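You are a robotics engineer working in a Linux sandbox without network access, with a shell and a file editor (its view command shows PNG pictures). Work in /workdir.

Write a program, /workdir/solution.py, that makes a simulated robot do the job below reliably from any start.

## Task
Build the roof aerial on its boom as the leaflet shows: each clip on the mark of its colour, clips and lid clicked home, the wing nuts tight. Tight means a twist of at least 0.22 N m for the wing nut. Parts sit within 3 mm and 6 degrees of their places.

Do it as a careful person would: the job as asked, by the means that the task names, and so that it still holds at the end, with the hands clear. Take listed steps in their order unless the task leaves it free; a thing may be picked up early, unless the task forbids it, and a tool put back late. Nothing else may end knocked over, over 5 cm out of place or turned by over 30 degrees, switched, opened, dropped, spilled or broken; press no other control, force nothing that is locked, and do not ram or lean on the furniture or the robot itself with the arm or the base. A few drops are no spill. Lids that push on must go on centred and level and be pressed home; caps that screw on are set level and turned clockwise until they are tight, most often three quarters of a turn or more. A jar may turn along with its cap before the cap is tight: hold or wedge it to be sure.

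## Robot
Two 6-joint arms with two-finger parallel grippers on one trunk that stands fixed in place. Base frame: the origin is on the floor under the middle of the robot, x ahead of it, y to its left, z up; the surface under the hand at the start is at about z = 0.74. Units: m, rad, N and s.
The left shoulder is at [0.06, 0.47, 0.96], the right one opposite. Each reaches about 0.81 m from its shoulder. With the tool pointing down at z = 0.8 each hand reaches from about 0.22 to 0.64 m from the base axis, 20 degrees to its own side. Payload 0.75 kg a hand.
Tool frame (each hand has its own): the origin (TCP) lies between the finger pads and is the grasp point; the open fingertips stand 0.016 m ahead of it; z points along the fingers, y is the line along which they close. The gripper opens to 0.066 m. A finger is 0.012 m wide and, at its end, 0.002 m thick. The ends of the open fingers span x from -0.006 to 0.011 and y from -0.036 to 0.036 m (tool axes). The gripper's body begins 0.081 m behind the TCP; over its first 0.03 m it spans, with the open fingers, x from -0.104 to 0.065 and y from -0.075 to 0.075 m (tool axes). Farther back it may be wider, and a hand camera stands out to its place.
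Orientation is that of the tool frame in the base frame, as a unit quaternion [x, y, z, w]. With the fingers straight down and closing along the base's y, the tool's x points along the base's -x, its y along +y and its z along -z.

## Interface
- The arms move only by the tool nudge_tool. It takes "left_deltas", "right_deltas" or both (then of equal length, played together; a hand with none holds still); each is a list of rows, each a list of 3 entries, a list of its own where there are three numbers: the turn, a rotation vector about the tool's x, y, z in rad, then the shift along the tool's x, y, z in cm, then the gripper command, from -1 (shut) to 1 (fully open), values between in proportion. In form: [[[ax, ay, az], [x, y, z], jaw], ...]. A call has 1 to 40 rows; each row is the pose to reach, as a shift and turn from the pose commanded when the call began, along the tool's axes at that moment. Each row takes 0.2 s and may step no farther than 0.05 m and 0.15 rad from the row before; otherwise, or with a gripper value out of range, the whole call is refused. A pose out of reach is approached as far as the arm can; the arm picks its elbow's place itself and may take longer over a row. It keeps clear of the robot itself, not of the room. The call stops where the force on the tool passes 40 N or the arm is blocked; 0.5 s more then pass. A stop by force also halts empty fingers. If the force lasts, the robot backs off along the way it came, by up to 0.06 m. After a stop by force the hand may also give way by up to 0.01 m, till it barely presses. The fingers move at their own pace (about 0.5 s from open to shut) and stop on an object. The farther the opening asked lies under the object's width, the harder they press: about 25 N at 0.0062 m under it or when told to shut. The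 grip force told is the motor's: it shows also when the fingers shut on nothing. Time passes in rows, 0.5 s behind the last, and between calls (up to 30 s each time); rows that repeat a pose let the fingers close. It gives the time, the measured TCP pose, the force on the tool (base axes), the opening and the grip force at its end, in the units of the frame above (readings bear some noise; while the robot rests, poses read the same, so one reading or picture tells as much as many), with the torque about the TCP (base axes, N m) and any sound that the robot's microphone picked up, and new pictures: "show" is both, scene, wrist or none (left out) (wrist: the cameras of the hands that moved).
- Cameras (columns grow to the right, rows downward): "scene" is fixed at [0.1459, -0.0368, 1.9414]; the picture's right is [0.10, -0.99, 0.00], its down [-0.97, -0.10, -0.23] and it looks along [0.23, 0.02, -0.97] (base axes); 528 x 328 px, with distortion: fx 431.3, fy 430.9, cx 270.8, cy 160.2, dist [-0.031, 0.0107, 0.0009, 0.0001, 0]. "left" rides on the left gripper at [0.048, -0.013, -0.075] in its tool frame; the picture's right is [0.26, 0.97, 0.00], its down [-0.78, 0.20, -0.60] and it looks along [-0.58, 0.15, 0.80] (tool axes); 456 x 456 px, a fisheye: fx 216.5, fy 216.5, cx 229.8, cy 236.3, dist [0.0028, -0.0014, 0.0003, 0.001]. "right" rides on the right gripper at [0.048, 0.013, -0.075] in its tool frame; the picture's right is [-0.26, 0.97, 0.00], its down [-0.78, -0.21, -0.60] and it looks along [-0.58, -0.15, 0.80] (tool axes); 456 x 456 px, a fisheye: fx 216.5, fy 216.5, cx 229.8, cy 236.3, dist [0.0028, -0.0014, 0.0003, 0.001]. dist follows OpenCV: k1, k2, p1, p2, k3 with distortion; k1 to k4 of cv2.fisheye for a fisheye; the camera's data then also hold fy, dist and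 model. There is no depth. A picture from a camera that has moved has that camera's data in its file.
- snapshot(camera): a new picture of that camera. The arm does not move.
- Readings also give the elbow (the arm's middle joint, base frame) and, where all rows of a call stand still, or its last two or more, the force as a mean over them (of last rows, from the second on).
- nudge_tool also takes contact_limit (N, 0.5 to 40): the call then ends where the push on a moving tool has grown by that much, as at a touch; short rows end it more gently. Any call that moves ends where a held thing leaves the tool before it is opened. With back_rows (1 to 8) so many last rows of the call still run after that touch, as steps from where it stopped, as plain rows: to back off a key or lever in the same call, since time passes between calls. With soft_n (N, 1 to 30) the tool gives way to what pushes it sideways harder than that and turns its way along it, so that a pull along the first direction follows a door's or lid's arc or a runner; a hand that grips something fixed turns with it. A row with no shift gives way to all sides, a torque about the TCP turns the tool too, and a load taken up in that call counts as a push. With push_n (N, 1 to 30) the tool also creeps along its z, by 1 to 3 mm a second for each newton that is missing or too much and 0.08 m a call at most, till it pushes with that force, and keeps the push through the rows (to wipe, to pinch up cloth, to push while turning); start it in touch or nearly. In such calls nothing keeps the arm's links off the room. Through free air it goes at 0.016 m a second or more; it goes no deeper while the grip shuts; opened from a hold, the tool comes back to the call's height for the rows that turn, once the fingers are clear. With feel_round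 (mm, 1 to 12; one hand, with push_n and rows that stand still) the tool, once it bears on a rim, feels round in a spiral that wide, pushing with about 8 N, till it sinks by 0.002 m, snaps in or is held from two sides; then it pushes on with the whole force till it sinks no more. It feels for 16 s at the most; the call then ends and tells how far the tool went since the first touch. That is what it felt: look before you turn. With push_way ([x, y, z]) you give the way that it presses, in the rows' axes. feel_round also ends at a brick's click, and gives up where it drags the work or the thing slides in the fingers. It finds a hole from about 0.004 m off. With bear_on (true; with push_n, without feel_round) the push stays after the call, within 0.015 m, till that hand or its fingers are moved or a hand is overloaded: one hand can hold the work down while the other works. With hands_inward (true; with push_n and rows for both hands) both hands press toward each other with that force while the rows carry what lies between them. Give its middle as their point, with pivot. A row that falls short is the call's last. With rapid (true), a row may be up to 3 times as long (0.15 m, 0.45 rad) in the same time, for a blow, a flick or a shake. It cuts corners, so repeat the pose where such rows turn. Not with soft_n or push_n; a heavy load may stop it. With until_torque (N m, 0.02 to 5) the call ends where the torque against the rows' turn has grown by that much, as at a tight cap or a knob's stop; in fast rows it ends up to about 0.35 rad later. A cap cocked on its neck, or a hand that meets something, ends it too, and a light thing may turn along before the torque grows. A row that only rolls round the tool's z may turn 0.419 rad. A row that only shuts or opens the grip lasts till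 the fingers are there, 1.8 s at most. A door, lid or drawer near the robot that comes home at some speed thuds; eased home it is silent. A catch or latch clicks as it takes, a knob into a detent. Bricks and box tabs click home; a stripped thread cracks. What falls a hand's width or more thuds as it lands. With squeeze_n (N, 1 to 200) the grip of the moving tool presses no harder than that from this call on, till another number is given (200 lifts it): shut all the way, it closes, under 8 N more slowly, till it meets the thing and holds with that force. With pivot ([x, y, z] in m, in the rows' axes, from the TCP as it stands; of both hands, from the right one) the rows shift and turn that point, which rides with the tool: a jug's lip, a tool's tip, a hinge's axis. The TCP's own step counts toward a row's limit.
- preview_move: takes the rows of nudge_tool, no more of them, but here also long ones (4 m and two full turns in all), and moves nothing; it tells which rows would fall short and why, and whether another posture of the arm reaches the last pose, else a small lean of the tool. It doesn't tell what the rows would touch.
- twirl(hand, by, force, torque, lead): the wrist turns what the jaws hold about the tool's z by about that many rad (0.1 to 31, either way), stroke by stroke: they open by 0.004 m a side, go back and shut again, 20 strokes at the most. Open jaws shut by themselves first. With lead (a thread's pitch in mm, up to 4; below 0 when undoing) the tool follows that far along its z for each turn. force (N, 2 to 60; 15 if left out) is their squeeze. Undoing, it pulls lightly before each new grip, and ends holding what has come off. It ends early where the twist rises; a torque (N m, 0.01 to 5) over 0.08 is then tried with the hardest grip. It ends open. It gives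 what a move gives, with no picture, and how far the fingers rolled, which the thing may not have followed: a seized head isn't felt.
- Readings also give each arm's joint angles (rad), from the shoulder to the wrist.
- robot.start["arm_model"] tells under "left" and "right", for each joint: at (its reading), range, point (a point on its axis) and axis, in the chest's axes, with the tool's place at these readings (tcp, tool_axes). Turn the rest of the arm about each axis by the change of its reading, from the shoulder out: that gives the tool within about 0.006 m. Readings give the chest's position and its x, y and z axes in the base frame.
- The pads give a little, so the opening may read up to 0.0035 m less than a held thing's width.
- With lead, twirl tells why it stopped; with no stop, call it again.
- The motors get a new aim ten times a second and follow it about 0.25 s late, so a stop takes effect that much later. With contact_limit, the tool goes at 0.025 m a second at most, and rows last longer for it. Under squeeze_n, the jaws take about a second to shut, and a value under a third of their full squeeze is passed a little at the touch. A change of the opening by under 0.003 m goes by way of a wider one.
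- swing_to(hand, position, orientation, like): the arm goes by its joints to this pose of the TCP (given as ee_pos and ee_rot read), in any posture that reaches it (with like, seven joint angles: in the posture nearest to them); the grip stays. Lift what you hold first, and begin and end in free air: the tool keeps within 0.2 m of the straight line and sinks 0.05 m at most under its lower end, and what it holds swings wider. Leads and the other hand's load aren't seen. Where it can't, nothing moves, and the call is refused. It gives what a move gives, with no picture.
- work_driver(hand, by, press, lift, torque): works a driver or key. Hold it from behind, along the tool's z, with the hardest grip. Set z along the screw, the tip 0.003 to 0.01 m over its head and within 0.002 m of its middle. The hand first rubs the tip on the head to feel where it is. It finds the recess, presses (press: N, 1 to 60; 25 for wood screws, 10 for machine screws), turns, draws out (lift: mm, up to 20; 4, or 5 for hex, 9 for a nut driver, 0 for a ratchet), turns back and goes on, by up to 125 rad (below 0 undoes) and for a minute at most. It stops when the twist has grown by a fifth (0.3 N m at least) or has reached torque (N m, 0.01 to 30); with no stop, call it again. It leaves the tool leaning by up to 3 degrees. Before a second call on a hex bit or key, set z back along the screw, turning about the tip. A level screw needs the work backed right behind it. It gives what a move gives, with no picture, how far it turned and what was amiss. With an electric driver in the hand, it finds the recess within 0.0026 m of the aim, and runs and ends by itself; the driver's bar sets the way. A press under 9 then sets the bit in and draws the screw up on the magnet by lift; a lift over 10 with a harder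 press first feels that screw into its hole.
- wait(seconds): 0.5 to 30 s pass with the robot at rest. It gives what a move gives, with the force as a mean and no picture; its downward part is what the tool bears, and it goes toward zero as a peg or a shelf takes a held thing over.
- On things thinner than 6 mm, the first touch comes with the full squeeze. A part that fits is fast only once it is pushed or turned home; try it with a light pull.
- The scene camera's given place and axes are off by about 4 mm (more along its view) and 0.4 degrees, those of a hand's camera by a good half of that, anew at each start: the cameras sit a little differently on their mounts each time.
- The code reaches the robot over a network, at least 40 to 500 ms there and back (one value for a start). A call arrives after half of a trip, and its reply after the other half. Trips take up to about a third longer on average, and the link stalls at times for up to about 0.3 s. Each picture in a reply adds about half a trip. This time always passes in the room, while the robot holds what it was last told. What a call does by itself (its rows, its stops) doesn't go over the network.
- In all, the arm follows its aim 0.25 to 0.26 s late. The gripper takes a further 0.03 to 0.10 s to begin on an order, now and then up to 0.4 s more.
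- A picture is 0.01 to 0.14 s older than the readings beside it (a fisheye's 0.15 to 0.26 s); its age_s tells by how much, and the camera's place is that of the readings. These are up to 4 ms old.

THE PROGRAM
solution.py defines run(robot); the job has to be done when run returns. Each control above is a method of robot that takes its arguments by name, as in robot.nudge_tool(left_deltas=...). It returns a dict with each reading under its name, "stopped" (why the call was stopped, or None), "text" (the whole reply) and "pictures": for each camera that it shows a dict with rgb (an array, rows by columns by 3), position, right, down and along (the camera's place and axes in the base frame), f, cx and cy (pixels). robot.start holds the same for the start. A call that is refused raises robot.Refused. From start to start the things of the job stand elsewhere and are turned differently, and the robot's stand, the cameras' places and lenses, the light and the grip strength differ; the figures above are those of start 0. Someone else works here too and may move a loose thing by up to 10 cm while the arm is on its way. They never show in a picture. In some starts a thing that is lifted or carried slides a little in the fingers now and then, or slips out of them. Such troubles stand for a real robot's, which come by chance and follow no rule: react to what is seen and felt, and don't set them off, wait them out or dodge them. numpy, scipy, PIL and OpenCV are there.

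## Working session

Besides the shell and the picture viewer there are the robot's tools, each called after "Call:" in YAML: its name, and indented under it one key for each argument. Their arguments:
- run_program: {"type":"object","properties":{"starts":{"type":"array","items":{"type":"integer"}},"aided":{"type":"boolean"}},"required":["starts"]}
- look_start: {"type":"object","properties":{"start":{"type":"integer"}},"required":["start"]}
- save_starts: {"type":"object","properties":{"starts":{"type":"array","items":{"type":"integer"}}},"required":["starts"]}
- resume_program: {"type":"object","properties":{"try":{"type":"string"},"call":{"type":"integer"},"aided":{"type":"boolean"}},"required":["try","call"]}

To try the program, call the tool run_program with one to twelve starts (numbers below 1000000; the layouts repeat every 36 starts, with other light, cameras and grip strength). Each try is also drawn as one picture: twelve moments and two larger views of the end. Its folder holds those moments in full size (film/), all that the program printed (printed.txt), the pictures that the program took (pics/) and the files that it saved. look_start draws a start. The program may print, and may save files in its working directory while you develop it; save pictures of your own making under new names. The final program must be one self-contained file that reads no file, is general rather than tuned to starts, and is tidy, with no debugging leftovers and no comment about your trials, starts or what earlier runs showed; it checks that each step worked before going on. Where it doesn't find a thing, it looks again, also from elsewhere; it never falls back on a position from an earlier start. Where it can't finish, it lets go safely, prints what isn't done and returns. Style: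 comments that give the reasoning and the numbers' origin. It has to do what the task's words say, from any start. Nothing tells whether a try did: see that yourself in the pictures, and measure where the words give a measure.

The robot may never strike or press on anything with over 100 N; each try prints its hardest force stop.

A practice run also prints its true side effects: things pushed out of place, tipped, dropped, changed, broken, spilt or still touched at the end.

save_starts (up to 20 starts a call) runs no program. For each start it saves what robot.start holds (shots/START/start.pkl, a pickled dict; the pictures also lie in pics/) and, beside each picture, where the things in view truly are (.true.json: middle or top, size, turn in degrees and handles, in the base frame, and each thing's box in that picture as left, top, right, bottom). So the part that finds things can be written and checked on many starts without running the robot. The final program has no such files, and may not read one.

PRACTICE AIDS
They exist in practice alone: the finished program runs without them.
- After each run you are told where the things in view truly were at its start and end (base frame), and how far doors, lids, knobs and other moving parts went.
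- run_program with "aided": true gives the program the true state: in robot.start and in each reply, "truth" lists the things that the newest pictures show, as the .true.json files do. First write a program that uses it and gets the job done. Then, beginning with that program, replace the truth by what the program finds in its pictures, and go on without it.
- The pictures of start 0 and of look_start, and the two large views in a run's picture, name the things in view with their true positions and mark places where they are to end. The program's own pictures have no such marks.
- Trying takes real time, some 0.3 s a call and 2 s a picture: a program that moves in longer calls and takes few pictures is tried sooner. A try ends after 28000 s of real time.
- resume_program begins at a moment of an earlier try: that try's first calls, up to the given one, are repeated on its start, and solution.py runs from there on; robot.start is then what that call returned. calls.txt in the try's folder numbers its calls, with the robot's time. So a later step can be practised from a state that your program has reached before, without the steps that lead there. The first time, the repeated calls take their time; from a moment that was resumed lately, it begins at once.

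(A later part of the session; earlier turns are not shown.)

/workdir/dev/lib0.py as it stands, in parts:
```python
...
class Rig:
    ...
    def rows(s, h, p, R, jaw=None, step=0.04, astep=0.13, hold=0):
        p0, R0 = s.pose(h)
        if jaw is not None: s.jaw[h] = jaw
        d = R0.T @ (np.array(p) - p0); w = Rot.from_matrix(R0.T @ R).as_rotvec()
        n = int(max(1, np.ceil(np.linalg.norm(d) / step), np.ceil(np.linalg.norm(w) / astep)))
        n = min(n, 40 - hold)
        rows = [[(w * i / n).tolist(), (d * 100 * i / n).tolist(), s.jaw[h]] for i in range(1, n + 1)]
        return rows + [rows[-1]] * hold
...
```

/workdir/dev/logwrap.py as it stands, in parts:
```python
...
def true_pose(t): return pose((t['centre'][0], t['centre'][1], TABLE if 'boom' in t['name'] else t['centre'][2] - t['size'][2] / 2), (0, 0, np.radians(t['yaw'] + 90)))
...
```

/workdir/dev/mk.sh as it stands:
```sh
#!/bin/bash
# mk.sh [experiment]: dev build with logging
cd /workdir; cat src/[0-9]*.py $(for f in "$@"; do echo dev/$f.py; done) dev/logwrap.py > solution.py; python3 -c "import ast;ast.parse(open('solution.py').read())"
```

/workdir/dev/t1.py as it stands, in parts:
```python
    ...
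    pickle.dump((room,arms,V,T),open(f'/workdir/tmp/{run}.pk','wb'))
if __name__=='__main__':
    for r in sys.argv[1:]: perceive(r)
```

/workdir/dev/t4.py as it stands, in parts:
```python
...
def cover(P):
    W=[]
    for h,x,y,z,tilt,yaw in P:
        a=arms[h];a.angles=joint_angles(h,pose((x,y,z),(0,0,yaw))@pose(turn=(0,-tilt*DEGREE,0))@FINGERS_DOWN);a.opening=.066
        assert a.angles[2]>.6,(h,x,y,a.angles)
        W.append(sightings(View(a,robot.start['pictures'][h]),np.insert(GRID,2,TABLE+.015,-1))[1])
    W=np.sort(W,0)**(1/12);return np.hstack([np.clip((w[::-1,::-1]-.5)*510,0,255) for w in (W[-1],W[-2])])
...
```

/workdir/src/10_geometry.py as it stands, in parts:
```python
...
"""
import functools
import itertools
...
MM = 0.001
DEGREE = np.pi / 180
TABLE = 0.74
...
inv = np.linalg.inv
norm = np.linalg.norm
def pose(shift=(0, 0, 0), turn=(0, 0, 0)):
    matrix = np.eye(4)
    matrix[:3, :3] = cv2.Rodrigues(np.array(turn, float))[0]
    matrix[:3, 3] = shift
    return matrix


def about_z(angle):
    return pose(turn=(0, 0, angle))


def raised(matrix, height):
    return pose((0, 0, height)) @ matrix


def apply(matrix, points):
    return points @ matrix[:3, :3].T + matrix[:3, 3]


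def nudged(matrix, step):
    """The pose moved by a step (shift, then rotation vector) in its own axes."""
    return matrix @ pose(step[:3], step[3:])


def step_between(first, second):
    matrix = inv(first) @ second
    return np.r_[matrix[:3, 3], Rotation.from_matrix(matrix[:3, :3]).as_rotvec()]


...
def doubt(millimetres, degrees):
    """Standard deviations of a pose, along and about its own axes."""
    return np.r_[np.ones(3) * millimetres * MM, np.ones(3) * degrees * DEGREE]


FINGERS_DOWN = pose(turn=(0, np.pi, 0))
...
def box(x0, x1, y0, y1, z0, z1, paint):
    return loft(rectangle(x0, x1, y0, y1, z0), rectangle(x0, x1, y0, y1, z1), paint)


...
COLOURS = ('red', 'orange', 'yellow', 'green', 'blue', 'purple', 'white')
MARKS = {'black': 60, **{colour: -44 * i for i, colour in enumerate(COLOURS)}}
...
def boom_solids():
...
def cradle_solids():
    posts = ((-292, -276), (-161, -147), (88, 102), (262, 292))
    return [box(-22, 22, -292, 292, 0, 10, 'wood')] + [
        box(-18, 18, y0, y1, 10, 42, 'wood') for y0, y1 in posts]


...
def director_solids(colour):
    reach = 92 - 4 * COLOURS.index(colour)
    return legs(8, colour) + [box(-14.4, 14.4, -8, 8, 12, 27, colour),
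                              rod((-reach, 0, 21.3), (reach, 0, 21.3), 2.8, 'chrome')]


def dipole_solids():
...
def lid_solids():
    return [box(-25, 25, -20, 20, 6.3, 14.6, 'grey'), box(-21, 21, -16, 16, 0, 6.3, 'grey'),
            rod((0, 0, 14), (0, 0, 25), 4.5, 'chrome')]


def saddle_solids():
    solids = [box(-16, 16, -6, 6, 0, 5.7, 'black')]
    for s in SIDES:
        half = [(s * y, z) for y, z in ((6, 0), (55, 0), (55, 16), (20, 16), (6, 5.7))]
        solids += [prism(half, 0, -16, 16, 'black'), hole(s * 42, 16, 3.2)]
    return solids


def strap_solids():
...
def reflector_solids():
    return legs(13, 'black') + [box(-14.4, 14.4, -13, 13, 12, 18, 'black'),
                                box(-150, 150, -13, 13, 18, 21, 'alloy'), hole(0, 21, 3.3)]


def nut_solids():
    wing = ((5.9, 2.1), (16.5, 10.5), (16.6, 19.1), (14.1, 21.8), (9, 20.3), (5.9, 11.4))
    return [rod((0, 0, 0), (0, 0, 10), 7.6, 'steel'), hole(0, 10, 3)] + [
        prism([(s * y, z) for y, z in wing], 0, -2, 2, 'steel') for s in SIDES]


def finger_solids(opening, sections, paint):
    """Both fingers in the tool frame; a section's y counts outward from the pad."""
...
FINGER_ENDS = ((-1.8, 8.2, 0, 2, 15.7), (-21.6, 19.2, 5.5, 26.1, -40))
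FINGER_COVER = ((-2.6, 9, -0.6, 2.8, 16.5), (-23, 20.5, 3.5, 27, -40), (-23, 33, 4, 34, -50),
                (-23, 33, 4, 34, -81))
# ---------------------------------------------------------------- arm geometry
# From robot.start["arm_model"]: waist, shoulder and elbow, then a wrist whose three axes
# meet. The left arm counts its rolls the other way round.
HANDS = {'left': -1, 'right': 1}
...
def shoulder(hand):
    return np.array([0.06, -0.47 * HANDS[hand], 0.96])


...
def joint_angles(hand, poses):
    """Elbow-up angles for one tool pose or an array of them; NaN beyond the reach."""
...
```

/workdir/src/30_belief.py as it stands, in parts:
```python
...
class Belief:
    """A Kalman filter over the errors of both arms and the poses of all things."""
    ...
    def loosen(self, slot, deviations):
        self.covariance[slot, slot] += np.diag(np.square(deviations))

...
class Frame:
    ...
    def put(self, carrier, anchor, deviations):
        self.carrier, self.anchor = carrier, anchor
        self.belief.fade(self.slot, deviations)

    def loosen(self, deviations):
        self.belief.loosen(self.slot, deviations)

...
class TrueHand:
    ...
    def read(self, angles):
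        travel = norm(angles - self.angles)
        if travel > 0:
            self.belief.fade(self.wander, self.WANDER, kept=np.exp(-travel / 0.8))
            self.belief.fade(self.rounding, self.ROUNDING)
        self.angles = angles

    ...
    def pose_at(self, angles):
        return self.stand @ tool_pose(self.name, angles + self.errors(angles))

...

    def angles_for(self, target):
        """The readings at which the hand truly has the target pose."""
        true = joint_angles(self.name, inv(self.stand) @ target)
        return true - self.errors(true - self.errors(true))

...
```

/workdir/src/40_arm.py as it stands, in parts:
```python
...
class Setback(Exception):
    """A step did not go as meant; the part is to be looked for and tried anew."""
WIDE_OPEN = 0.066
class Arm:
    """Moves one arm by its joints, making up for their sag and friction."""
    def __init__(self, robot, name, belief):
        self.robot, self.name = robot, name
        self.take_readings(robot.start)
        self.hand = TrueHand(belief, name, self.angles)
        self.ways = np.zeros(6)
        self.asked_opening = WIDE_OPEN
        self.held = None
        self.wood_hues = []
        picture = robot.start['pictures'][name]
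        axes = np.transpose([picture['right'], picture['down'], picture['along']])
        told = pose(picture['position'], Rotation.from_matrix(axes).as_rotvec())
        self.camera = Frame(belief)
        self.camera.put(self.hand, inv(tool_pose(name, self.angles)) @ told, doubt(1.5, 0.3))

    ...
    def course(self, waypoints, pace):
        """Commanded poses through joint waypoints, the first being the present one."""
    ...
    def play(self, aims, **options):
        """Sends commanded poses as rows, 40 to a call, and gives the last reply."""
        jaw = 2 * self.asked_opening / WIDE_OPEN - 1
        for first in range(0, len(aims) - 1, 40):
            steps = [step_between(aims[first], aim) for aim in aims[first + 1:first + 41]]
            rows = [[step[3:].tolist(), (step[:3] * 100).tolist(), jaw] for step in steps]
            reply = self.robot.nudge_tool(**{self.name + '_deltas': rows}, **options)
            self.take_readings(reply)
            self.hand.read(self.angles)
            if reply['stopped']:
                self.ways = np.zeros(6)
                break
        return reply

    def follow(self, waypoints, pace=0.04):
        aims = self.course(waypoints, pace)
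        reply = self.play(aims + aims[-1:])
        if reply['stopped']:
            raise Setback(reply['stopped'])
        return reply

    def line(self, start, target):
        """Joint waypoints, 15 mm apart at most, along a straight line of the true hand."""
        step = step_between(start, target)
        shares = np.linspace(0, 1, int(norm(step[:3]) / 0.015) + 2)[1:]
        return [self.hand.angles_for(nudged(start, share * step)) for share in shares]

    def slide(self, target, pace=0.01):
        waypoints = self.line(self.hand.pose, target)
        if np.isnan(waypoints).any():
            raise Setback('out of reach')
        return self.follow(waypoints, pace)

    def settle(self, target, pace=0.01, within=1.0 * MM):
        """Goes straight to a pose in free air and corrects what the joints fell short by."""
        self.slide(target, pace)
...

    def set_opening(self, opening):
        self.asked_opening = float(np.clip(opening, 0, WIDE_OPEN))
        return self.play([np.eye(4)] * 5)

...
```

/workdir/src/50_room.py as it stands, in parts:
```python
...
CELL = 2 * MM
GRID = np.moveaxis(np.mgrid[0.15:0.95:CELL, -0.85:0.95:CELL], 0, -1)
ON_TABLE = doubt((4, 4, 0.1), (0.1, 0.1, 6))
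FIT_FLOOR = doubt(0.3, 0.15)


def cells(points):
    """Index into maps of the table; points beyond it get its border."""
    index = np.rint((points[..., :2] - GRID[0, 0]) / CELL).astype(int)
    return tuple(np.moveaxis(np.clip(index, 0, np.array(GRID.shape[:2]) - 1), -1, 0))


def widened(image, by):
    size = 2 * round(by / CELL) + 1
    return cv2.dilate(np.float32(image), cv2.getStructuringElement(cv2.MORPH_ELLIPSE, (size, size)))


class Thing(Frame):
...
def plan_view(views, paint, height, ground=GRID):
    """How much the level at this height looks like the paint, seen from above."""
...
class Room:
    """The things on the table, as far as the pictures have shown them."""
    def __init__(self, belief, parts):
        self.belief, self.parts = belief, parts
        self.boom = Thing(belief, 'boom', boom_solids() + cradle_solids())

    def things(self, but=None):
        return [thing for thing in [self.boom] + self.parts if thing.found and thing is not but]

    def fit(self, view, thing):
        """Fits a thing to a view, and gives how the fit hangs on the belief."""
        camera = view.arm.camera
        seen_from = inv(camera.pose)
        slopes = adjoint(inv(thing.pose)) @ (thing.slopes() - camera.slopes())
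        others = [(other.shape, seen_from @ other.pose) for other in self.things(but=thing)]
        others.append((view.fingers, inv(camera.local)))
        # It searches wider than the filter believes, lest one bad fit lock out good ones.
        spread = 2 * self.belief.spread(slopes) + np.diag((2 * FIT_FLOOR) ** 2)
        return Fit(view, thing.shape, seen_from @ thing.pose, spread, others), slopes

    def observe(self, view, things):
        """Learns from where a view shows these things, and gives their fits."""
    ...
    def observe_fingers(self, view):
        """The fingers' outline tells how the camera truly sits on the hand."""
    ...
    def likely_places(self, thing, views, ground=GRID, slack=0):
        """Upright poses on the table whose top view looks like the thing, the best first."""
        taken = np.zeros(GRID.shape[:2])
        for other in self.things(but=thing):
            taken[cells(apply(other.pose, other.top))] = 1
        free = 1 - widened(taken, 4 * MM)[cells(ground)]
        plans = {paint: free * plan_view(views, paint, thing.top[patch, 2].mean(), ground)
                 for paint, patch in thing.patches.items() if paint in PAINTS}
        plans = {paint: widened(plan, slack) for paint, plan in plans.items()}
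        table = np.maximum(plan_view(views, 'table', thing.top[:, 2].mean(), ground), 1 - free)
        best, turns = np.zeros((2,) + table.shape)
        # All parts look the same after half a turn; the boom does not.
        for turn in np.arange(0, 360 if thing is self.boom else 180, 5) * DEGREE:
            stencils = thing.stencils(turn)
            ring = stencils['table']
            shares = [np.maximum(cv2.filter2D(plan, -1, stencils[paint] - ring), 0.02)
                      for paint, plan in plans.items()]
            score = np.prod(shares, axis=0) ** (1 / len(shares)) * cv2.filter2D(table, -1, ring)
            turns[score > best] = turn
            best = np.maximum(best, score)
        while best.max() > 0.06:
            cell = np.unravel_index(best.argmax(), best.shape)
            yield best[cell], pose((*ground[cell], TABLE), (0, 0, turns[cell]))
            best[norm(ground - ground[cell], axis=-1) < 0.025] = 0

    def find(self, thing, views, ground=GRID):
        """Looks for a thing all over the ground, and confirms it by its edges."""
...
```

```bash
cd /workdir
python3 - <<'EOF'
import pickle
s=pickle.load(open('/workdir/shots/0/start.pkl','rb'));m=s['arm_model']['left'];print([j['range'] for j in (m['joints'] if 'joints' in m else [v for v in m.values() if isinstance(v,dict)])])
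p='/workdir/src/50_room.py';t=open(p).read()
t=t.replace('''        self.boom = Thing(belief, 'boom', boom_solids() + cradle_solids())
''','''        self.boom = Thing(belief, 'boom', boom_solids() + cradle_solids())
        self.bench = np.zeros(GRID.shape[:2], bool)
        self.standing = np.zeros(GRID.shape[:2], np.float32)
        self.overhanging = np.float32(GRID[..., 0] < TRUNK_FRONT) * TRUNK_HEIGHT
''').replace('''FIT_FLOOR = doubt(0.3, 0.15)
''','''FIT_FLOOR = doubt(0.3, 0.15)
TRUNK_FRONT, TRUNK_HEIGHT = 0.195, 0.17
''')
t=t.rstrip('\n')+'''

    def chart(self, views):
        """Maps the heights of all that is neither bare table nor part of the kit."""
        kit = np.vstack([apply(thing.pose, thing.top) for thing in self.things()])
        beyond = np.maximum(kit[:, :2].min(0) - GRID, GRID - kit[:, :2].max(0))
        # Floor and walls may look like the table, so only the kit's own span is trusted.
        self.bench = (beyond < 0).all(-1)
        covered = (plan_view(views, 'table', 0) < 0.45) & ~self.taken(8 * MM)
        covered &= GRID[..., 0] > kit[:, 0].min()
        _, regions = cv2.connectedComponents(np.uint8(widened(covered, 4 * MM) == 0))
        bare = widened(regions == np.bincount(regions[self.bench])[1:].argmax() + 1, 4 * MM)
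        # What is under 5 cm wide is but the smear of a part.
        covered = cv2.morphologyEx(1 - bare, cv2.MORPH_OPEN, np.ones((25, 25))) > 0
        # A leaflet hides all behind it; it leans back by 20 degrees and is 0.28 m high.
        leaflets = np.logical_and.accumulate(covered[::-1])[::-1]
        slopes = np.minimum(leaflets.cumsum(0) * CELL / np.tan(20 * DEGREE), 0.29)
        # The rest is taken as high as the label feeder, whose label juts 35 mm forward.
        boxes = 0.078 * (covered & ~leaflets)
        self.standing = np.float32(np.where(beyond[..., 1] > 0.13, 0.5, slopes + boxes))
        labels = widened(np.roll(boxes, -round(0.035 / CELL), 0), 4 * MM)
        self.overhanging = np.maximum(self.overhanging, labels)


'''
t=t.replace('''        taken = np.zeros(GRID.shape[:2])
        for other in self.things(but=thing):
            taken[cells(apply(other.pose, other.top))] = 1
        free = 1 - widened(taken, 4 * MM)[cells(ground)]
''','''        free = np.float32(~self.taken(4 * MM, but=thing)[cells(ground)])
''').replace('''    def fit(self, view, thing):''','''    def taken(self, margin, but=None):
        """A map of the cells that the known things cover."""
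        covered = np.zeros(GRID.shape[:2])
        for thing in self.things(but):
            covered[cells(apply(thing.pose, thing.top))] = 1
        return widened(covered, margin) > 0

    def fit(self, view, thing):''')
open(p,'w').write(t)
EOF
sed -i 's/^import functools/import collections\nimport functools/' src/10_geometry.py
cat > src/55_parts.py <<'EOF'
# ---------------------------------------------------------------- grips and seats

# The hand's pose in the part's frame, the part's width there, the grip's cost (1 is as
# much as setting the part down once more), and whether it will do to seat the part.
Grip = collections.namedtuple('Grip', 'pose width cost firm')
PITCHES = range(-50, 51, 10)
FINGER_ROOM = 12 * MM
BACKED = pose((0, 0, -20 * MM))


def grips(middles, turns, width, cost=0.0, rolls=(0, 12, -12), pitches=PITCHES):
    """Grips (mm, degrees) that close along the turned y axis, leaning about x and y."""
    made = []
    for middle, turn, flip, roll, pitch in itertools.product(
            np.array(middles) * MM, *map(np.radians, (turns, (0, 180), rolls, pitches))):
        # The pads' lowest corner reaches 6 mm past the middle, however they are pitched.
        rise = (6 * np.cos(pitch) + 7 * abs(np.sin(pitch)) - 6) * MM
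        hand = (pose(middle, (0, 0, turn + flip)) @ pose(turn=(roll, 0, 0))
                @ pose((0, 0, rise), (0, pitch, 0)) @ FINGERS_DOWN @ pose((-2 * MM, 0, -10 * MM)))
        made.append(Grip(hand, width * MM, cost + 0.5 * bool(roll) + 1 + hand[2, 2],
                         firm=not cost and not roll))
    return made


class Part(Thing):
    """A loose thing with its grips, and its seat on the boom.

    The seat is (y, z) in the boom's drawing; from the hover height over it (mm) the part
    just clears the boom and the studs.
    """

    def __init__(self, belief, name, solids, seat, hover, fixing, all_grips):
        super().__init__(belief, name, solids)
        self.hover, self.fixing, self.fitted = hover * MM, fixing, False
        self.grips = sorted(all_grips, key=lambda grip: grip.cost)
        turns = np.arange(0, 360, 30 if fixing == 'thread' else 180) * DEGREE
        self.seats = np.array([pose(np.r_[0, seat] * MM, (0, 0, turn)) for turn in turns])
        # Its underside thinned to a point every 4 mm, for the many checks of room.
        _, chosen = np.unique(self.underside[:, :2] // (4 * MM), axis=0, return_index=True)
        self.sole = self.underside[chosen]


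def leaflet_steps(belief):
    """The parts, step by step; within a step the order is free."""
    part = functools.partial(Part, belief)
    by_clip = grips([(0, 0, 21)], [0], 16)
    by_rod = grips([(x, 0, 20) for x in (-50, -28, 28, 50)], [0], 8, 0.5, PITCHES, (0, 25, -25))
    directors = [part(colour + ' director', director_solids(colour), (MARKS[colour], 36), 15,
                      'click', by_clip + by_rod) for colour in COLOURS]
    dipole = part('dipole', dipole_solids(), (MARKS['black'], 36), 15, 'click',
                  grips([(0, 0, 26)], [0], 40) + grips([(0, 0, 29.5)], [90], 50, 0.2))
    lid = part('lid', lid_solids(), (MARKS['black'], 66), 9, 'click',
               grips([(0, 0, 13.5)], [0], 40) + grips([(0, 0, 13.5)], [90], 50)
               + grips([(0, 0, 22)], range(0, 180, 15), 9, 0.5, rolls=[0]))
    saddle = part('saddle', saddle_solids(), (222, 48), 30, None,
                  grips([(0, 0, 7.5)], [90], 32) + grips([(0, 30, 12), (0, -30, 12)], [90], 32, 0.4))
    reflector = part('reflector', reflector_solids(), (122, 36), 21, None,
                     grips([(0, 0, 20.5)], [0], 26)
                     + grips([(35, 0, 20.5), (-35, 0, 20.5)], [0], 26, 0.7))
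    strap = part('strap', strap_solids(), (222, 64), 14, None,
                 grips([(0, 0, 11)], [90], 26) + grips([(0, 30, 6.2), (0, -30, 6.2)], [90], 26, 1))
    # Only a straight grip on the hub, with the fingers between the wings, can screw a nut.
    by_hub = grips([(0, 0, 9)], [90], 15, rolls=[0], pitches=[0])
    aslant = grips([(0, 0, 9)], [75, 90, 105], 15, 0.2) + grips([(0, 0, 15)], [0], 33, 0.3)
    nuts = [part(f'wing nut {i}', nut_solids(), seat, 11, 'thread', by_hub + aslant)
            for i, seat in enumerate([(122, 57), (180, 67), (264, 67)], 1)]
    return [directors, [dipole], [lid], [saddle, reflector], [strap], nuts]


EOF
cat > src/60_plan.py <<'EOF'
# ---------------------------------------------------------------- room to move

# Joint limits (rad) a little inside the true ones, and off the stretched elbow and wrist.
LOWEST = np.array([-2.0, -1.0, 0.55, -2.4, 0.22, -2.9])
HIGHEST = np.array([2.0, 1.17, 2.6, 2.4, 1.9, 2.9])
EASE = np.array([0.1, 0.04, 0.15, 0.8, 0.13, 0.15])


def strain(angles):
    """0 for an easy posture, rising to 1 at a joint's limit, and infinite beyond."""
    slack = (np.minimum(angles - LOWEST, HIGHEST - angles) / EASE).min(-1)
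    return np.where(slack >= 0, np.maximum(1 - slack, 0) + 0.03 * abs(angles[..., 5]), np.inf)


def cage(low, high, counts):
    """Points on the skin of a solid that is lofted between two rectangles."""
    shares = np.mgrid[tuple(slice(0, 1, count * 1j) for count in counts)].reshape(3, -1).T
    u, v, w = shares[(shares % 1 == 0).any(1)].T[..., None]
    corners = low + w[..., None] * (high - low)
    return corners[:, 0] + u * (corners[:, 1] - corners[:, 0]) + v * (corners[:, 3] - corners[:, 0])


@functools.cache
def finger_points(opening):
    solids = finger_solids(opening, FINGER_ENDS + FINGER_COVER[2:], 'finger')
    return np.vstack([cage(low, high, (4, 3, levels))
                      for (low, high, _), levels in zip(solids, (10, 2, 3) * 2)])


# The gripper's body as the task gives it, drawn out by the way that it backs off; the wrist.
BODY_POINTS = np.vstack([cage(*box(-104, 65, -75, 75, -135, -81, 'body')[:2], (9, 8, 3)),
                         cage(*box(-45, 45, -45, 45, -240, -165, 'body')[:2], (3, 3, 3))])


class Terrain:
    """Height maps of the table, with some things left out or as if they were fitted."""

    def __init__(self, room, without=(), fitted=()):
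        self.low, self.tall = room.standing.copy(), np.maximum(room.standing, room.overhanging)
        placed = [(thing, thing.pose) for thing in room.things() if thing not in without]
        for thing, place in placed + [(part, room.boom.pose @ part.seats[0]) for part in fitted]:
            skin = apply(place, thing.top)
            heights = np.float32(skin[:, 2] - TABLE)
            np.maximum.at(self.tall, cells(skin), heights)
            # A lying part can pass under the boom and under all that is fitted to it.
            np.maximum.at(self.low, cells(skin), heights * (heights < 45 * MM))
        self.roofed = widened(self.tall > self.low, 4 * MM) > 0
        self.padded = functools.cache(self.pad)

    def pad(self, margin):
        heights = widened(self.tall, margin)
        return np.where(heights > 0, heights + margin, max(margin - 6 * MM, 0))

    def hits(self, poses, points, margin):
        """For each pose, whether any of the points that it carries is within the margin."""
        moved = points @ poses[:, :3, :3].transpose(0, 2, 1) + poses[:, None, :3, 3]
        return (moved[..., 2] - TABLE < self.padded(margin)[cells(moved)]).any(1)

    def hits_hand(self, poses, opening, margin):
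        # The body's points lie farther apart, so they get more margin.
        return (self.hits(poses, finger_points(round(opening, 3)), margin)
                | self.hits(poses, BODY_POINTS, margin + 8 * MM))

    def route(self, arm, target):
        """Joint waypoints to a pose: up and back from both ends as far as needs be."""
        def toll(first, second):
            way = np.linspace(first, second, int(norm((first - second) * SWEEP) / 0.012) + 2)
            poses = np.array([arm.hand.pose_at(angles) for angles in way])
            cost = len(way)
            for margin, price in ((2 * MM, 1000), (16 * MM, 10)):
                hit = self.hits_hand(poses, max(arm.opening, arm.asked_opening), margin)
                if arm.held:
                    hit |= self.hits(poses @ arm.held.local, arm.held.sole, margin)
                cost += price * hit.sum()
            return cost

        def gates(end):
            place = arm.hand.pose_at(end)
            options = [arm.hand.angles_for(pose((-back, 0, up)) @ place)
                       for back in (0, 0.04, 0.1, 0.2) for up in (0, 0.03, 0.07, 0.12) if back or up]
            options += [end - (0, up, 0, 0, 0, 0) for up in (0.1, 0.2, 0.35)]
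            return [(0, end)] + [(toll(end, gate), gate) for gate in options
                                 if np.isfinite(strain(gate))]

        goal = arm.hand.angles_for(target)
        if np.isnan(goal).any():
            raise Setback('out of reach')
        least, best = np.inf, None
        pairs = itertools.product(gates(arm.angles), gates(goal))
        for (leave, first), (enter, second) in sorted(pairs, key=lambda p: p[0][0] + p[1][0]):
            if leave + enter < least and (cost := leave + toll(first, second) + enter) < least:
                least, best = cost, [first, second, goal]
        self.least = least
        return best


# About how far a radian of each joint sweeps the hand or what it holds.
SWEEP = np.array([0.6, 0.6, 0.4, 0.2, 0.2, 0.15])


# ---------------------------------------------------------------- planning a part's way

Take = collections.namedtuple('Take', 'cost arm grip way_out')
Drop = collections.namedtuple('Drop', 'cost place seat')
NO_TAKE = Take(np.inf, None, None, None)


class Planner:
    """Chooses the hand and the grip for a part, and where that grip can bring it."""

    def __init__(self, room, arms, part, without=(), fitted=()):
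        self.room, self.arms, self.part = room, arms, part
        self.terrain = Terrain(room, (part, *without), fitted)

    def effort(self, arm, grip, places):
        """The cost of holding the part at each of these places; infinite where it can't be."""
        poses = places @ grip.pose
        costs = np.maximum(*(strain(arm.hand.rough_angles(raised(poses, up))) for up in (0, 0.045)))
        for margin, price in ((2 * MM, np.inf), (6 * MM, 0.5)):
            left = np.flatnonzero(np.isfinite(costs))
            if len(left):
                hit = self.terrain.hits_hand(poses[left], grip.width + FINGER_ROOM, margin)
                costs[left[hit]] += price
        return costs

    @functools.cached_property
    def ways_out(self):
        """Paths that slide the part to where it can be lifted, the shortest first."""
        here, sole = self.part.pose, self.part.sole
        if self.part.carrier or not self.terrain.roofed[cells(apply(here, sole))].any():
            return [here[None]]
        middle, ways = pose(here[:3, 3]), []
        for turn, heading in itertools.product((0, 0.6, -0.6), np.arange(24) * np.pi / 12):
            for length in np.arange(0.02, 0.2, 0.01):
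                step = np.array([length * np.cos(heading), length * np.sin(heading), 0, 0, 0, turn])
                end = nudged(middle, step * (1 - 6 * MM / length)) @ inv(middle) @ here
                if not self.terrain.roofed[cells(apply(end, sole))].any():
                    way = np.array([raised(nudged(middle, share * step) @ inv(middle) @ here, 2 * MM)
                                    for share in np.linspace(0, 1, int(length / 0.008) + 2)])
                    swept = np.vstack([apply(place, sole) for place in way[1:]])
                    if (swept[:, 2] - TABLE > self.terrain.low[cells(swept)]).all():
                        ways.append((length + 0.1 * abs(turn), np.concatenate([[here], way])))
                    break
        return [way for _, way in sorted(ways, key=lambda pair: pair[0])[:10]]

    def takes(self, grip):
        """How each hand can get the part free with this grip."""
        for arm in self.arms:
            if np.isfinite(self.effort(arm, grip, self.part.pose[None])):
                ways = [Take(grip.cost + self.effort(arm, grip, way).max() + 0.08 * (len(way) - 1),
                             arm, grip, way[1:]) for way in self.ways_out]
                yield min(ways, key=lambda take: take.cost, default=NO_TAKE)

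    def best_take(self, onward=lambda arm, grip: 0):
        best = NO_TAKE
        for grip in itertools.takewhile(lambda grip: grip.cost < best.cost, self.part.grips):
            for take in self.takes(grip):
                if take.cost < best.cost and (cost := take.cost + onward(take.arm, grip)) < best.cost:
                    best = take._replace(cost=cost)
        return best

    def to_seat(self, arm, grip):
        if not grip.firm:
            return Drop(np.inf, None, None)
        places = self.room.boom.pose @ self.part.seats
        # A leaning hand sees less of the seat, and pushes less truly.
        costs = self.effort(arm, grip, places) + 6 * (1 + grip.pose[2, 2])
        return Drop(costs.min(), places[costs.argmin()], self.part.seats[costs.argmin()])

    @functools.cached_property
    def spots(self):
        """Bare places for the part, and the cost from each to the seat in one or two grips."""
        free = self.room.bench & (widened(self.terrain.tall, 12 * MM) == 0)
        middles = GRID[::8, ::8][free[::8, ::8]]
        places = []
        for turn in np.arange(12) * np.pi / 12:
            sole = apply(about_z(turn), self.part.sole)[:, :2]
            places += [pose((x, y, TABLE), (0, 0, turn))
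                       for x, y in middles[free[cells(middles[:, None] + sole)].all(1)]]
        places = np.random.default_rng(0).permutation(places)[:600].reshape(-1, 4, 4)
        holds = [(arm, grip) for arm in self.arms for grip in self.part.grips if grip.cost < 0.5]
        costs = np.array([grip.cost + self.effort(arm, grip, places) for arm, grip in holds])
        seating = np.array([[self.to_seat(arm, grip).cost] for arm, grip in holds])
        relay = (costs + (costs + seating).min(0)).min(1, keepdims=True, initial=np.inf) + 1
        return places, (costs + np.minimum(seating, relay)).min(0)

    def to_table(self, arm, grip):
        places, onward = self.spots
        if not len(places):
            return Drop(np.inf, None, None)
        distances = norm(places[:, :2, 3] - self.part.pose[:2, 3], axis=1)
        costs = 1 + self.effort(arm, grip, places) + onward + 0.3 * distances
        return Drop(costs.min(), places[costs.argmin()], None)

    def onward(self, arm, grip):
        """The seat if the grip serves well there, else the better of seat and table."""
        direct = self.to_seat(arm, grip)
        if direct.cost < 1:
            return direct
        return min(direct, self.to_table(arm, grip), key=lambda drop: drop.cost)


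EOF
python3 - <<'EOF'
p='/workdir/src/30_belief.py';t=open(p).read()
t=t.replace('''    def angles_for(self, target):''','''    def rough_angles(self, targets):
        return joint_angles(self.name, inv(self.stand) @ targets) - self.belief.values[self.offset]

    def angles_for(self, target):''')
open(p,'w').write(t)
p='/workdir/src/40_arm.py';t=open(p).read()
t=t.replace('''        self.held = None
''','''        self.held = self.grip = None
        self.clicked = False
''').replace('''            self.hand.read(self.angles)
''','''            self.hand.read(self.angles)
            self.clicked |= any(word in str(reply.get('heard')) for word in ('snap', 'click'))
''').replace('''    def slide(self, target, pace=0.01):
        waypoints = self.line(self.hand.pose, target)
        if np.isnan(waypoints).any():
            raise Setback('out of reach')
        return self.follow(waypoints, pace)
''','''    def slide(self, target, pace=0.01):
        self.follow(self.line(self.hand.pose, target), pace)
''').replace('''        aims = self.course(waypoints, pace)
        reply = self.play(aims + aims[-1:])
        if reply['stopped']:
            raise Setback(reply['stopped'])
        return reply
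''','''        if np.isnan(waypoints).any():
            raise Setback('out of reach')
        aims = self.course(waypoints, pace)
        if stopped := self.play(aims + aims[-1:])['stopped']:
            raise Setback(stopped)
''').replace('''    def set_opening(''','''    def bear_down(self, depth):
        """Lowers only the command; against a stop each mm of it presses with about 1.2 N."""
        aim = self.aim(self.angles, self.ways)
        if stopped := self.play([aim] + [raised(aim, -depth)] * 2)['stopped']:
            raise Setback(stopped)

    def roll(self, angle, pace, **options):
        """Turns the last joint alone, clockwise from above, and gives why it stopped if it did."""
        turns = np.linspace(0, angle, int(abs(angle) / pace) + 2)
        self.ways[5] = np.sign(angle) * HANDS[self.name]
        return self.play([about_z(turn) for turn in turns], **options)['stopped']

    @property
    def rolled(self):
        return self.angles[5] * HANDS[self.name]

    def set_opening(''')
open(p,'w').write(t)
EOF
cat > src/70_job.py <<'EOF'
# ---------------------------------------------------------------- the job

class DeadEnd(Exception):
    """The job cannot be finished."""


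NUDGED = doubt((1.5, 1.5, 0), (0, 0, 2))
BOOM_PLAY = doubt((0.7, 0.5, 0.2), (0.03, 0.1, 0.15))
# A nut rests on its stud this far over its seat, six turns of the thread.
THREAD = 6 * MM
# The task's 0.22 N m, the wrist's friction of up to 0.11 N m, and as much again to spare.
TIGHT = 0.45


def parking(arm):
    return pose((0.3, -0.44 * HANDS[arm.name], 1.0)) @ FINGERS_DOWN


def lookouts(arm):
    """Poses from which a hand's camera covers its half of the table, in two rows."""
    side = -HANDS[arm.name]
    # The right hand keeps inside its shoulder, for a wall may stand just beyond.
    lanes = [side * y for y in (0.6, 0.44, 0.28, 0.12) if side * y > -0.5]
    near = [pose((0.36, y, 0.96)) for y in lanes] + [pose((0.45, lanes[-1], 0.96))]
    far = [pose((0.53, y, 0.96), (0, 0, y - shoulder(arm.name)[1])) @ pose(turn=(0, -0.35, 0))
           for y in lanes[::-1]]
    return [place @ FINGERS_DOWN for place in near + far]


def apart(first, second):
    return norm(first[:2, 3] - second[:2, 3])


class Job:
    """One hand works at a time, while the other is parked."""

    def __init__(self, robot):
        belief = Belief()
        self.arms = [Arm(robot, name, belief) for name in HANDS]
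        self.arm = self.arms[0]
        self.steps = leaflet_steps(belief)
        self.room = Room(belief, sum(self.steps, []))

    # ------------------------------------------------------------ getting about, looking

    def travel(self, target):
        self.arm.follow(Terrain(self.room, [self.arm.held]).route(self.arm, target))

    def use(self, arm):
        if arm is not self.arm:
            self.travel(parking(self.arm))
            self.arm = arm

    def view_from(self, arm, place):
        self.use(arm)
        self.travel(place)
        if arm.asked_opening < WIDE_OPEN:
            arm.set_opening(WIDE_OPEN)
        return arm.view()

    def survey(self):
        room = self.room
        for arm in self.arms:
            arm.follow([arm.hand.angles_for(parking(arm))])
        views = []
        for shift in (0, -0.03):
            for arm in self.arms:
                for place in lookouts(arm):
                    views.append(self.view_from(arm, pose((shift, -shift, 0)) @ place))
                    room.observe_fingers(views[-1])
            if room.boom.found or room.find_boom(views):
                # The large parts go first, as bits of them look like the small ones.
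                for part in sorted(room.parts, key=lambda part: -norm(part.shape.high)):
                    if not part.found:
                        room.find(part, views)
            missing = [thing.name for thing in [room.boom] + room.parts if not thing.found]
            if not missing:
                return room.chart(views)
        raise DeadEnd('not found: ' + ', '.join(missing))

    def seek(self, part):
        """Looks for a part from near where it last was, then from ever farther off."""
        last, part.found, views = part.pose, False, []
        places = [(arm, place) for arm in self.arms for place in lookouts(arm)]
        for arm, place in sorted(places, key=lambda pair: apart(pair[1], last)):
            views.append(self.view_from(arm, place))
            self.room.observe(views[-1], [self.room.boom])
            if len(views) in (3, 6, len(places)) and self.room.find(part, views):
                return
        raise DeadEnd(f'the {part.name} is lost')

    def look(self, part, deviations):
        """Measures a part, which may have moved by so much; gives whether it was seen."""
        room, view = self.room, self.arm.view()
        near = [other for other in room.things(but=part)[1:] if apart(other.pose, part.pose) < 0.13]
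        for other in near:
            if not other.fitted:
                other.loosen(NUDGED)
        room.observe(view, [room.boom] + near)
        for times in (1, 3):
            part.loosen(times * deviations)
            if room.observe(view, [part])[part].good:
                return True
        return False

    def look_at_held(self):
        """Between the pads a part can slide, and swivel about the line of their closing."""
        closing = abs(self.arm.grip.pose[:3, 1])
        if not self.look(self.arm.held, doubt(1.5 - 1.3 * closing, 0.5 + 2.5 * closing)):
            raise Setback('it is not seen in the hand')

    def off_seat(self, part):
        """How far a part is from its seat: sideways, upward and in angle."""
        steps = [step_between(self.room.boom.pose @ seat, part.pose) for seat in part.seats]
        step = min(steps, key=lambda step: norm(step[3:]))
        return norm(step[:2]), step[2], norm(step[3:5] if part.fixing == 'thread' else step[3:])

    def is_seated(self, part, proud=2.5 * MM):
        aside, above, askew = self.off_seat(part)
        return aside < 2.5 * MM and above < proud and askew < 5 * DEGREE

    # ------------------------------------------------------------ handling

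    def grasp(self, part, take):
        self.use(take.arm)
        arm, grip, expected = take.arm, take.grip, part.pose
        self.travel(raised(part.pose @ grip.pose @ BACKED, 15 * MM))
        arm.set_opening(grip.width + FINGER_ROOM)
        if not self.look(part, NUDGED):
            part.found = False
            raise Setback('it is not where it was')
        if norm(apply(part.pose, part.sole) - apply(expected, part.sole), axis=1).max() > 6 * MM:
            raise Setback('it has moved')
        arm.settle(part.pose @ grip.pose @ BACKED)
        arm.held, arm.grip = part, grip
        arm.settle(part.pose @ grip.pose)
        arm.set_opening(0)
        # The pads give by up to 3.5 mm.
        if not -4.5 * MM < arm.opening - grip.width < 3 * MM:
            raise Setback('the fingers missed it')
        part.put(arm.hand, inv(arm.hand.pose) @ part.pose, doubt(1.5, 2 if grip.firm else 6))

    def lift(self, take):
        arm = self.arm
        if len(take.way_out):
            arm.follow([arm.hand.angles_for(place @ take.grip.pose) for place in take.way_out])
        arm.slide(raised(arm.hand.pose, 0.04), 0.015)
        self.look_at_held()

    def release(self):
        arm = self.arm
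        arm.set_opening(max(arm.grip.width, arm.opening - 4 * MM) + FINGER_ROOM)
        arm.held = None
        arm.slide(arm.hand.pose @ BACKED)
        arm.slide(raised(arm.hand.pose, 15 * MM))

    def set_down(self, part, place):
        arm = self.arm
        self.travel(raised(place, 25 * MM) @ inv(part.local))
        self.look_at_held()
        arm.settle(raised(place, 6 * MM) @ inv(part.local), within=2 * MM)
        arm.slide(raised(place, -1.5 * MM) @ inv(part.local), 0.004)
        part.put(None, place, ON_TABLE / 2)
        self.release()

    def line_up(self, part, seat):
        """Brings the held part over its seat, until a picture shows it there."""
        for _ in range(4):
            self.arm.settle(raised(self.room.boom.pose @ seat, part.hover) @ inv(part.local))
            self.look_at_held()
            aside, _, askew = self.off_seat(part)
            if aside < 1 * MM and askew < 2 * DEGREE:
                break

    def press(self, part):
        """Presses with some 5 N, a clip with up to 20 N till it clicks; gives if it is home."""
        arm, depth = self.arm, 0
        while not depth or part.fixing == 'click' and not arm.clicked and depth < 16 * MM:
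            arm.bear_down(4 * MM)
            depth += 4 * MM
        arm.bear_down(-0.8 * depth)
        self.room.boom.loosen(BOOM_PLAY)
        if arm.clicked:
            return True
        self.look_at_held()
        return self.is_seated(part, {'click': 0.7 * MM, 'thread': THREAD + 1.2 * MM,
                                     None: 2 * MM}[part.fixing])

    def insert(self, part, seat):
        arm, boom = self.arm, self.room.boom
        self.travel(raised(boom.pose @ seat, part.hover + 15 * MM) @ inv(part.local))
        self.look_at_held()
        for _ in range(4):
            self.line_up(part, seat)
            rest = raised(boom.pose @ seat, THREAD if part.fixing == 'thread' else 0)
            arm.slide(rest @ inv(part.local), 0.004)
            if self.press(part):
                return
            arm.slide(raised(arm.hand.pose, part.hover))
            self.look_at_held()
        raise Setback('it does not go home')

    def screw(self, nut):
        """Half a turn at a time. Should the hub slip, the fingers' edges drive the wings."""
        arm = self.arm
        for _ in range(20):
            if arm.roll(min(np.pi, 2.2 - arm.rolled), 0.3, until_torque=0.2):
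                # Once the nut bears, the twist grows by about 1 N m a radian.
                while arm.torque[2] < TIGHT and arm.rolled < HIGHEST[5]:
                    if stopped := arm.roll(0.08, 0.3):
                        raise Setback(stopped)
                if arm.torque[2] >= TIGHT:
                    # The wrist unwinds, so as not to flick on as the fingers open.
                    arm.roll(-0.04, 0.3)
                    return
            # The fingers pass round the wings, their tips 5.5 mm over the nut's seat.
            nut.put(self.room.boom, inv(self.room.boom.pose) @ nut.pose, doubt(2, 4))
            arm.set_opening(0.043)
            arm.roll(-np.pi, 0.4)
            heading = np.arctan2(-arm.hand.pose[0, 1], arm.hand.pose[1, 1])
            stud = pose((self.room.boom.pose @ nut.seats[0])[:3, 3], (0, 0, heading))
            arm.settle(raised(stud, (5.5 + 16) * MM) @ FINGERS_DOWN)
            arm.set_opening(0)
            if not 0.010 < arm.opening < 0.02:
                raise Setback('the fingers missed its hub')
            nut.put(arm.hand, inv(arm.hand.pose) @ stud @ about_z(np.pi / 2), doubt(2, (3, 3, 15)))
        raise Setback('it does not get tight')

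    def fasten(self, part):
        """Lets go of a part on its seat, and checks that it stays there."""
        if part.fixing == 'thread':
            self.screw(part)
        boom = self.room.boom
        part.put(boom, inv(boom.pose) @ part.pose, doubt(1, (1, 1, 15 if part.fixing == 'thread' else 1)))
        self.release()
        boom.loosen(BOOM_PLAY)
        part.found = self.look(part, doubt(1.5, 2))
        part.fitted = part.found and self.is_seated(part)
        if not part.fitted:
            raise Setback('it does not sit right')

    def move(self, part, take, choose_drop):
        """Takes a part to its seat, or one stage nearer."""
        arm = take.arm
        arm.clicked = False
        self.grasp(part, take)
        self.lift(take)
        drop = choose_drop(arm, take.grip._replace(pose=inv(part.local)))
        if np.isinf(drop.cost):
            raise Setback('it hangs awry in the fingers')
        if drop.seat is None:
            self.set_down(part, drop.place)
        else:
            self.insert(part, drop.seat)
            self.fasten(part)

    def recover(self, part):
        """Frees the hand after a setback."""
        arm = self.arm
        if not arm.held:
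            return
        if part.carrier is arm.hand and arm.opening > 2 * MM:
            grip = arm.grip._replace(pose=inv(part.local))
            self.set_down(part, Planner(self.room, self.arms, part).to_table(arm, grip).place)
        else:
            part.put(None, part.pose, ON_TABLE)
            part.found = False
            self.release()

    # ------------------------------------------------------------ the order of work

    def next_move(self, due):
        """A part to move, how to take it, and the function that tells where to."""
        planner = functools.partial(Planner, self.room, self.arms)
        loose = [part for part in self.room.parts if not part.fitted]

        def shut_in_by(part):
            seat = self.room.boom.pose @ part.seats[0]
            return [other for other in loose if other is not part and apart(other.pose, seat) < 0.3
                    and planner(other, loose, [part]).best_take().cost
                    > planner(other, loose).best_take().cost + 0.8]

        in_the_way = []
        for part in due:
            plan = planner(part)
            take = plan.best_take(lambda *hold: plan.onward(*hold).cost)
            hindered = shut_in_by(part) if take.arm else [part]
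            if not hindered:
                return part, take, plan.onward
            in_the_way += hindered
        # Each part that is due would shut another one in, or is itself hemmed in by one.
        for part in in_the_way:
            for other in sorted(loose, key=lambda other: apart(other.pose, part.pose))[:5]:
                if planner(part, [other]).best_take().arm:
                    later = planner(other, fitted=set(loose[:loose.index(other)] + due) - {other})
                    take = planner(other).best_take(lambda *hold: later.to_table(*hold).cost)
                    if take.arm:
                        return other, take, later.to_table
        raise DeadEnd(f'no hand gets at the {in_the_way[0].name}')

    def build(self):
        self.survey()
        tries = collections.Counter()
        for step in self.steps:
            while due := [part for part in step if not part.fitted]:
                part, take, choose_drop = self.next_move(due)
                tries[part] += 1
                if tries[part] > 12:
                    raise DeadEnd(f'the {part.name} was tried too often')
                try:
                    self.move(part, take, choose_drop)
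                except Setback as setback:
                    print(f'Trying the {part.name} again: {setback}.')
                    self.recover(part)
                    if not part.found:
                        self.seek(part)


def run(robot):
    job = Job(robot)
    try:
        job.build()
    except (DeadEnd, Setback) as reason:
        left = ', '.join(part.name for part in job.room.parts if not part.fitted)
        print(f'Stopped: {reason}. Not fitted: {left}.')
    job.travel(parking(job.arm))
EOF
cat > dev/sim.py <<'EOF'
"""Ideal kinematic dry run of the planner on true layouts."""
from rp import *
import os
def layout(s):
    f=f'/workdir/tmp/truth{s}.pk'
    if os.path.exists(f): return pickle.load(open(f,'rb'))
    return truth0(s)
class Fake:
    def __init__(s): s.start=pickle.load(open('/workdir/shots/0/start.pkl','rb'))
def follow(a,W,pace=0):
    if np.isnan(W).any(): raise Setback('out of reach')
    a.angles=np.array(W[-1]);a.hand.read(a.angles)
def set_opening(a,o): a.asked_opening=min(o,.066);a.opening=a.asked_opening or a.grip.width
Arm.follow=follow;Arm.set_opening=set_opening
Job.look=lambda *a:True;Job.press=lambda *a:True
Job.screw=lambda j,n:j.arm.slide(raised(j.arm.hand.pose,-THREAD))
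OUT=[]
_route=Terrain.route
def route(t,a,g):
    r=_route(t,a,g);W=[a.angles]+r;P=np.array([a.hand.pose_at(q) for x,y in zip(W,W[1:]) for q in np.linspace(x,y,int(norm((x-y)*SWEEP)/.005)+2)])
    h=t.hits_hand(P,a.opening,0)
    if a.held:h|=t.hits(P@a.held.local,a.held.sole,0)
    if h.any(): OUT.append('ROUTEHIT%s/%d'%(np.flatnonzero(h)[[0,-1]],len(h)))
    return r
Terrain.route=route
_move=Job.move
def move(j,p,take,ch):
    OUT.append('%s:%s%d%s%s'%(p.name[:3] if 'nut' not in p.name else 'n'+p.name[-1],take.arm.name[0].upper(),round(np.degrees(np.arccos(-take.grip.pose[2,2]))),'' if take.grip.firm else 'w%d'%round(take.grip.width*1e3),'s%d'%len(take.way_out) if len(take.way_out) else ''));_move(j,p,take,ch)
    if not p.fitted: OUT[-1]+='>'
Job.move=move
def setup(s,seed=0):
    T=[t for t in layout(s) if 'size' in t];job=Job(Fake());room=job.room
    b=[t for t in T if 'boom' in t['name']]
    if not b: return None
    bx,by=b[0]['centre'][:2];rest=list(T)
    for th in [room.boom]+room.parts:
        t=next((t for t in rest if t['name'].endswith(th.name.rstrip(' 123'))),None)
        if t: rest.remove(t);p=true_pose(t);p[2,3]=TABLE;th.put(None,p,doubt(1,1));th.found=True
        else: th.fitted=True
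    cov=np.ones(GRID.shape[:2],np.float32);L=[t for t in T if 'leaf' in t['name'] and t['centre'][1]<by+.3]
    def rect(c,yaw,x0,x1,hy): q=(GRID-c)@about_z(yaw)[:2,:2];return (q[...,0]>x0)&(q[...,0]<x1)&(abs(q[...,1])<hy)
    if L: m=rect(L[0]['centre'][:2],np.radians(L[0]['yaw']+90),-.0775,1,.21)
    else:
        tk=room.taken(.012);m=next(m for dx in (.16,.175,.19,.21,.25,.3) for dy in (0,.03,-.03,.06,-.06,.09) if not((m:=rect((bx+dx,by+dy),0,0,1,.21))&tk).any())
    cov[m|rect((bx+.274,by+.58),0,-.0775,1,.21)|rect((bx,by+.66),0,-.047,.1,.08)|(GRID[...,0]>bx+.36)]=0
    solution.plan_view=lambda *a:cov;room.chart([]);job.survey=lambda:None
    for a in job.arms:a.follow([a.hand.angles_for(parking(a))])
    if seed:
        rng=np.random.default_rng(seed)
        for p in rng.permutation([p for p in room.parts if p.found])[:5]:
            free=(widened(Terrain(room,[p]).tall,.008)==0)&room.bench
            for _ in range(30):
                a=rng.uniform(0,7);q=pose(rng.uniform(.04,.1)*np.array([np.cos(a),np.sin(a),0]))@p.pose@about_z(rng.normal(0,.4))
                if free[cells(apply(q,p.sole))].all() and min(norm(q[:2,3]-shoulder(h)[:2]) for h in HANDS)<.72: p.put(None,q,doubt(1,1));break
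    return job
if __name__=='__main__':
    for s in map(int,sys.argv[1:]):
        job=setup(s%36,s//36);OUT.clear();t0=time.time()
        if not job: continue
        try: job.build();r='ok'
        except (DeadEnd,Setback) as e: r='FAIL %s'%e
        print(s,r,'%ds'%(time.time()-t0),len(OUT),' '.join(o for o in OUT if os.environ.get('V') or o[-2:] not in('L0','R0')),flush=True)
EOF
dev/mk.sh; cd dev; python3 -c "
from rp import *
for s in range(36,48): pickle.dump(pickle.load(open(f'/workdir/tmp/019_start{s}.pk','rb'))[3],open(f'/workdir/tmp/truth{s-36}.pk','wb'))
"; timeout 500 python3 sim.py 0 1 2 & timeout 500 python3 sim.py 6 11 17; wait
```

```text
[]
0 ok 86s 21 red:R0> red:L10 ora:R30 yel:R20 gre:R16w16s4> gre:R10 blu:R20 lid:L10w9s4> n1:L20w15> n2:L51w15> n3:L20w15>
6 ok 94s 18 ora:L30 yel:R20 gre:R10 whi:R20 lid:L30w9s4> red:R20w8s4> red:L20 str:L20w26s5>
1 ok 72s 19 red:R20 blu:R32w8> whi:R20 lid:R20w9> ora:R12w16> n3:L0w33> lid:L10 str:L10
11 ok 92s 22 red:R0> ora:R0s8> ora:L10 yel:R20w8> yel:L20 gre:R20 blu:R50> blu:R10 lid:L10> n1:L10w15> n3:L30w15>
2 FAIL no hand gets at the blue director 98s 13 yel:R30w8 ROUTEHIT[ 6 72]/235> yel:R0> yel:L30 gre:R30 pur:R10 lid:L32w50> red:R0> red:L10 n1:L10w15> ora:R0> ora:L20
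17 ok 115s 21 ora:L20 yel:R23w16> yel:R20 gre:R10 blu:R0s4 whi:R38w8s8> lid:L30w9> red:R0> red:L10 n2:L0> n3:L12w15> ref:L10s21 str:L20
```

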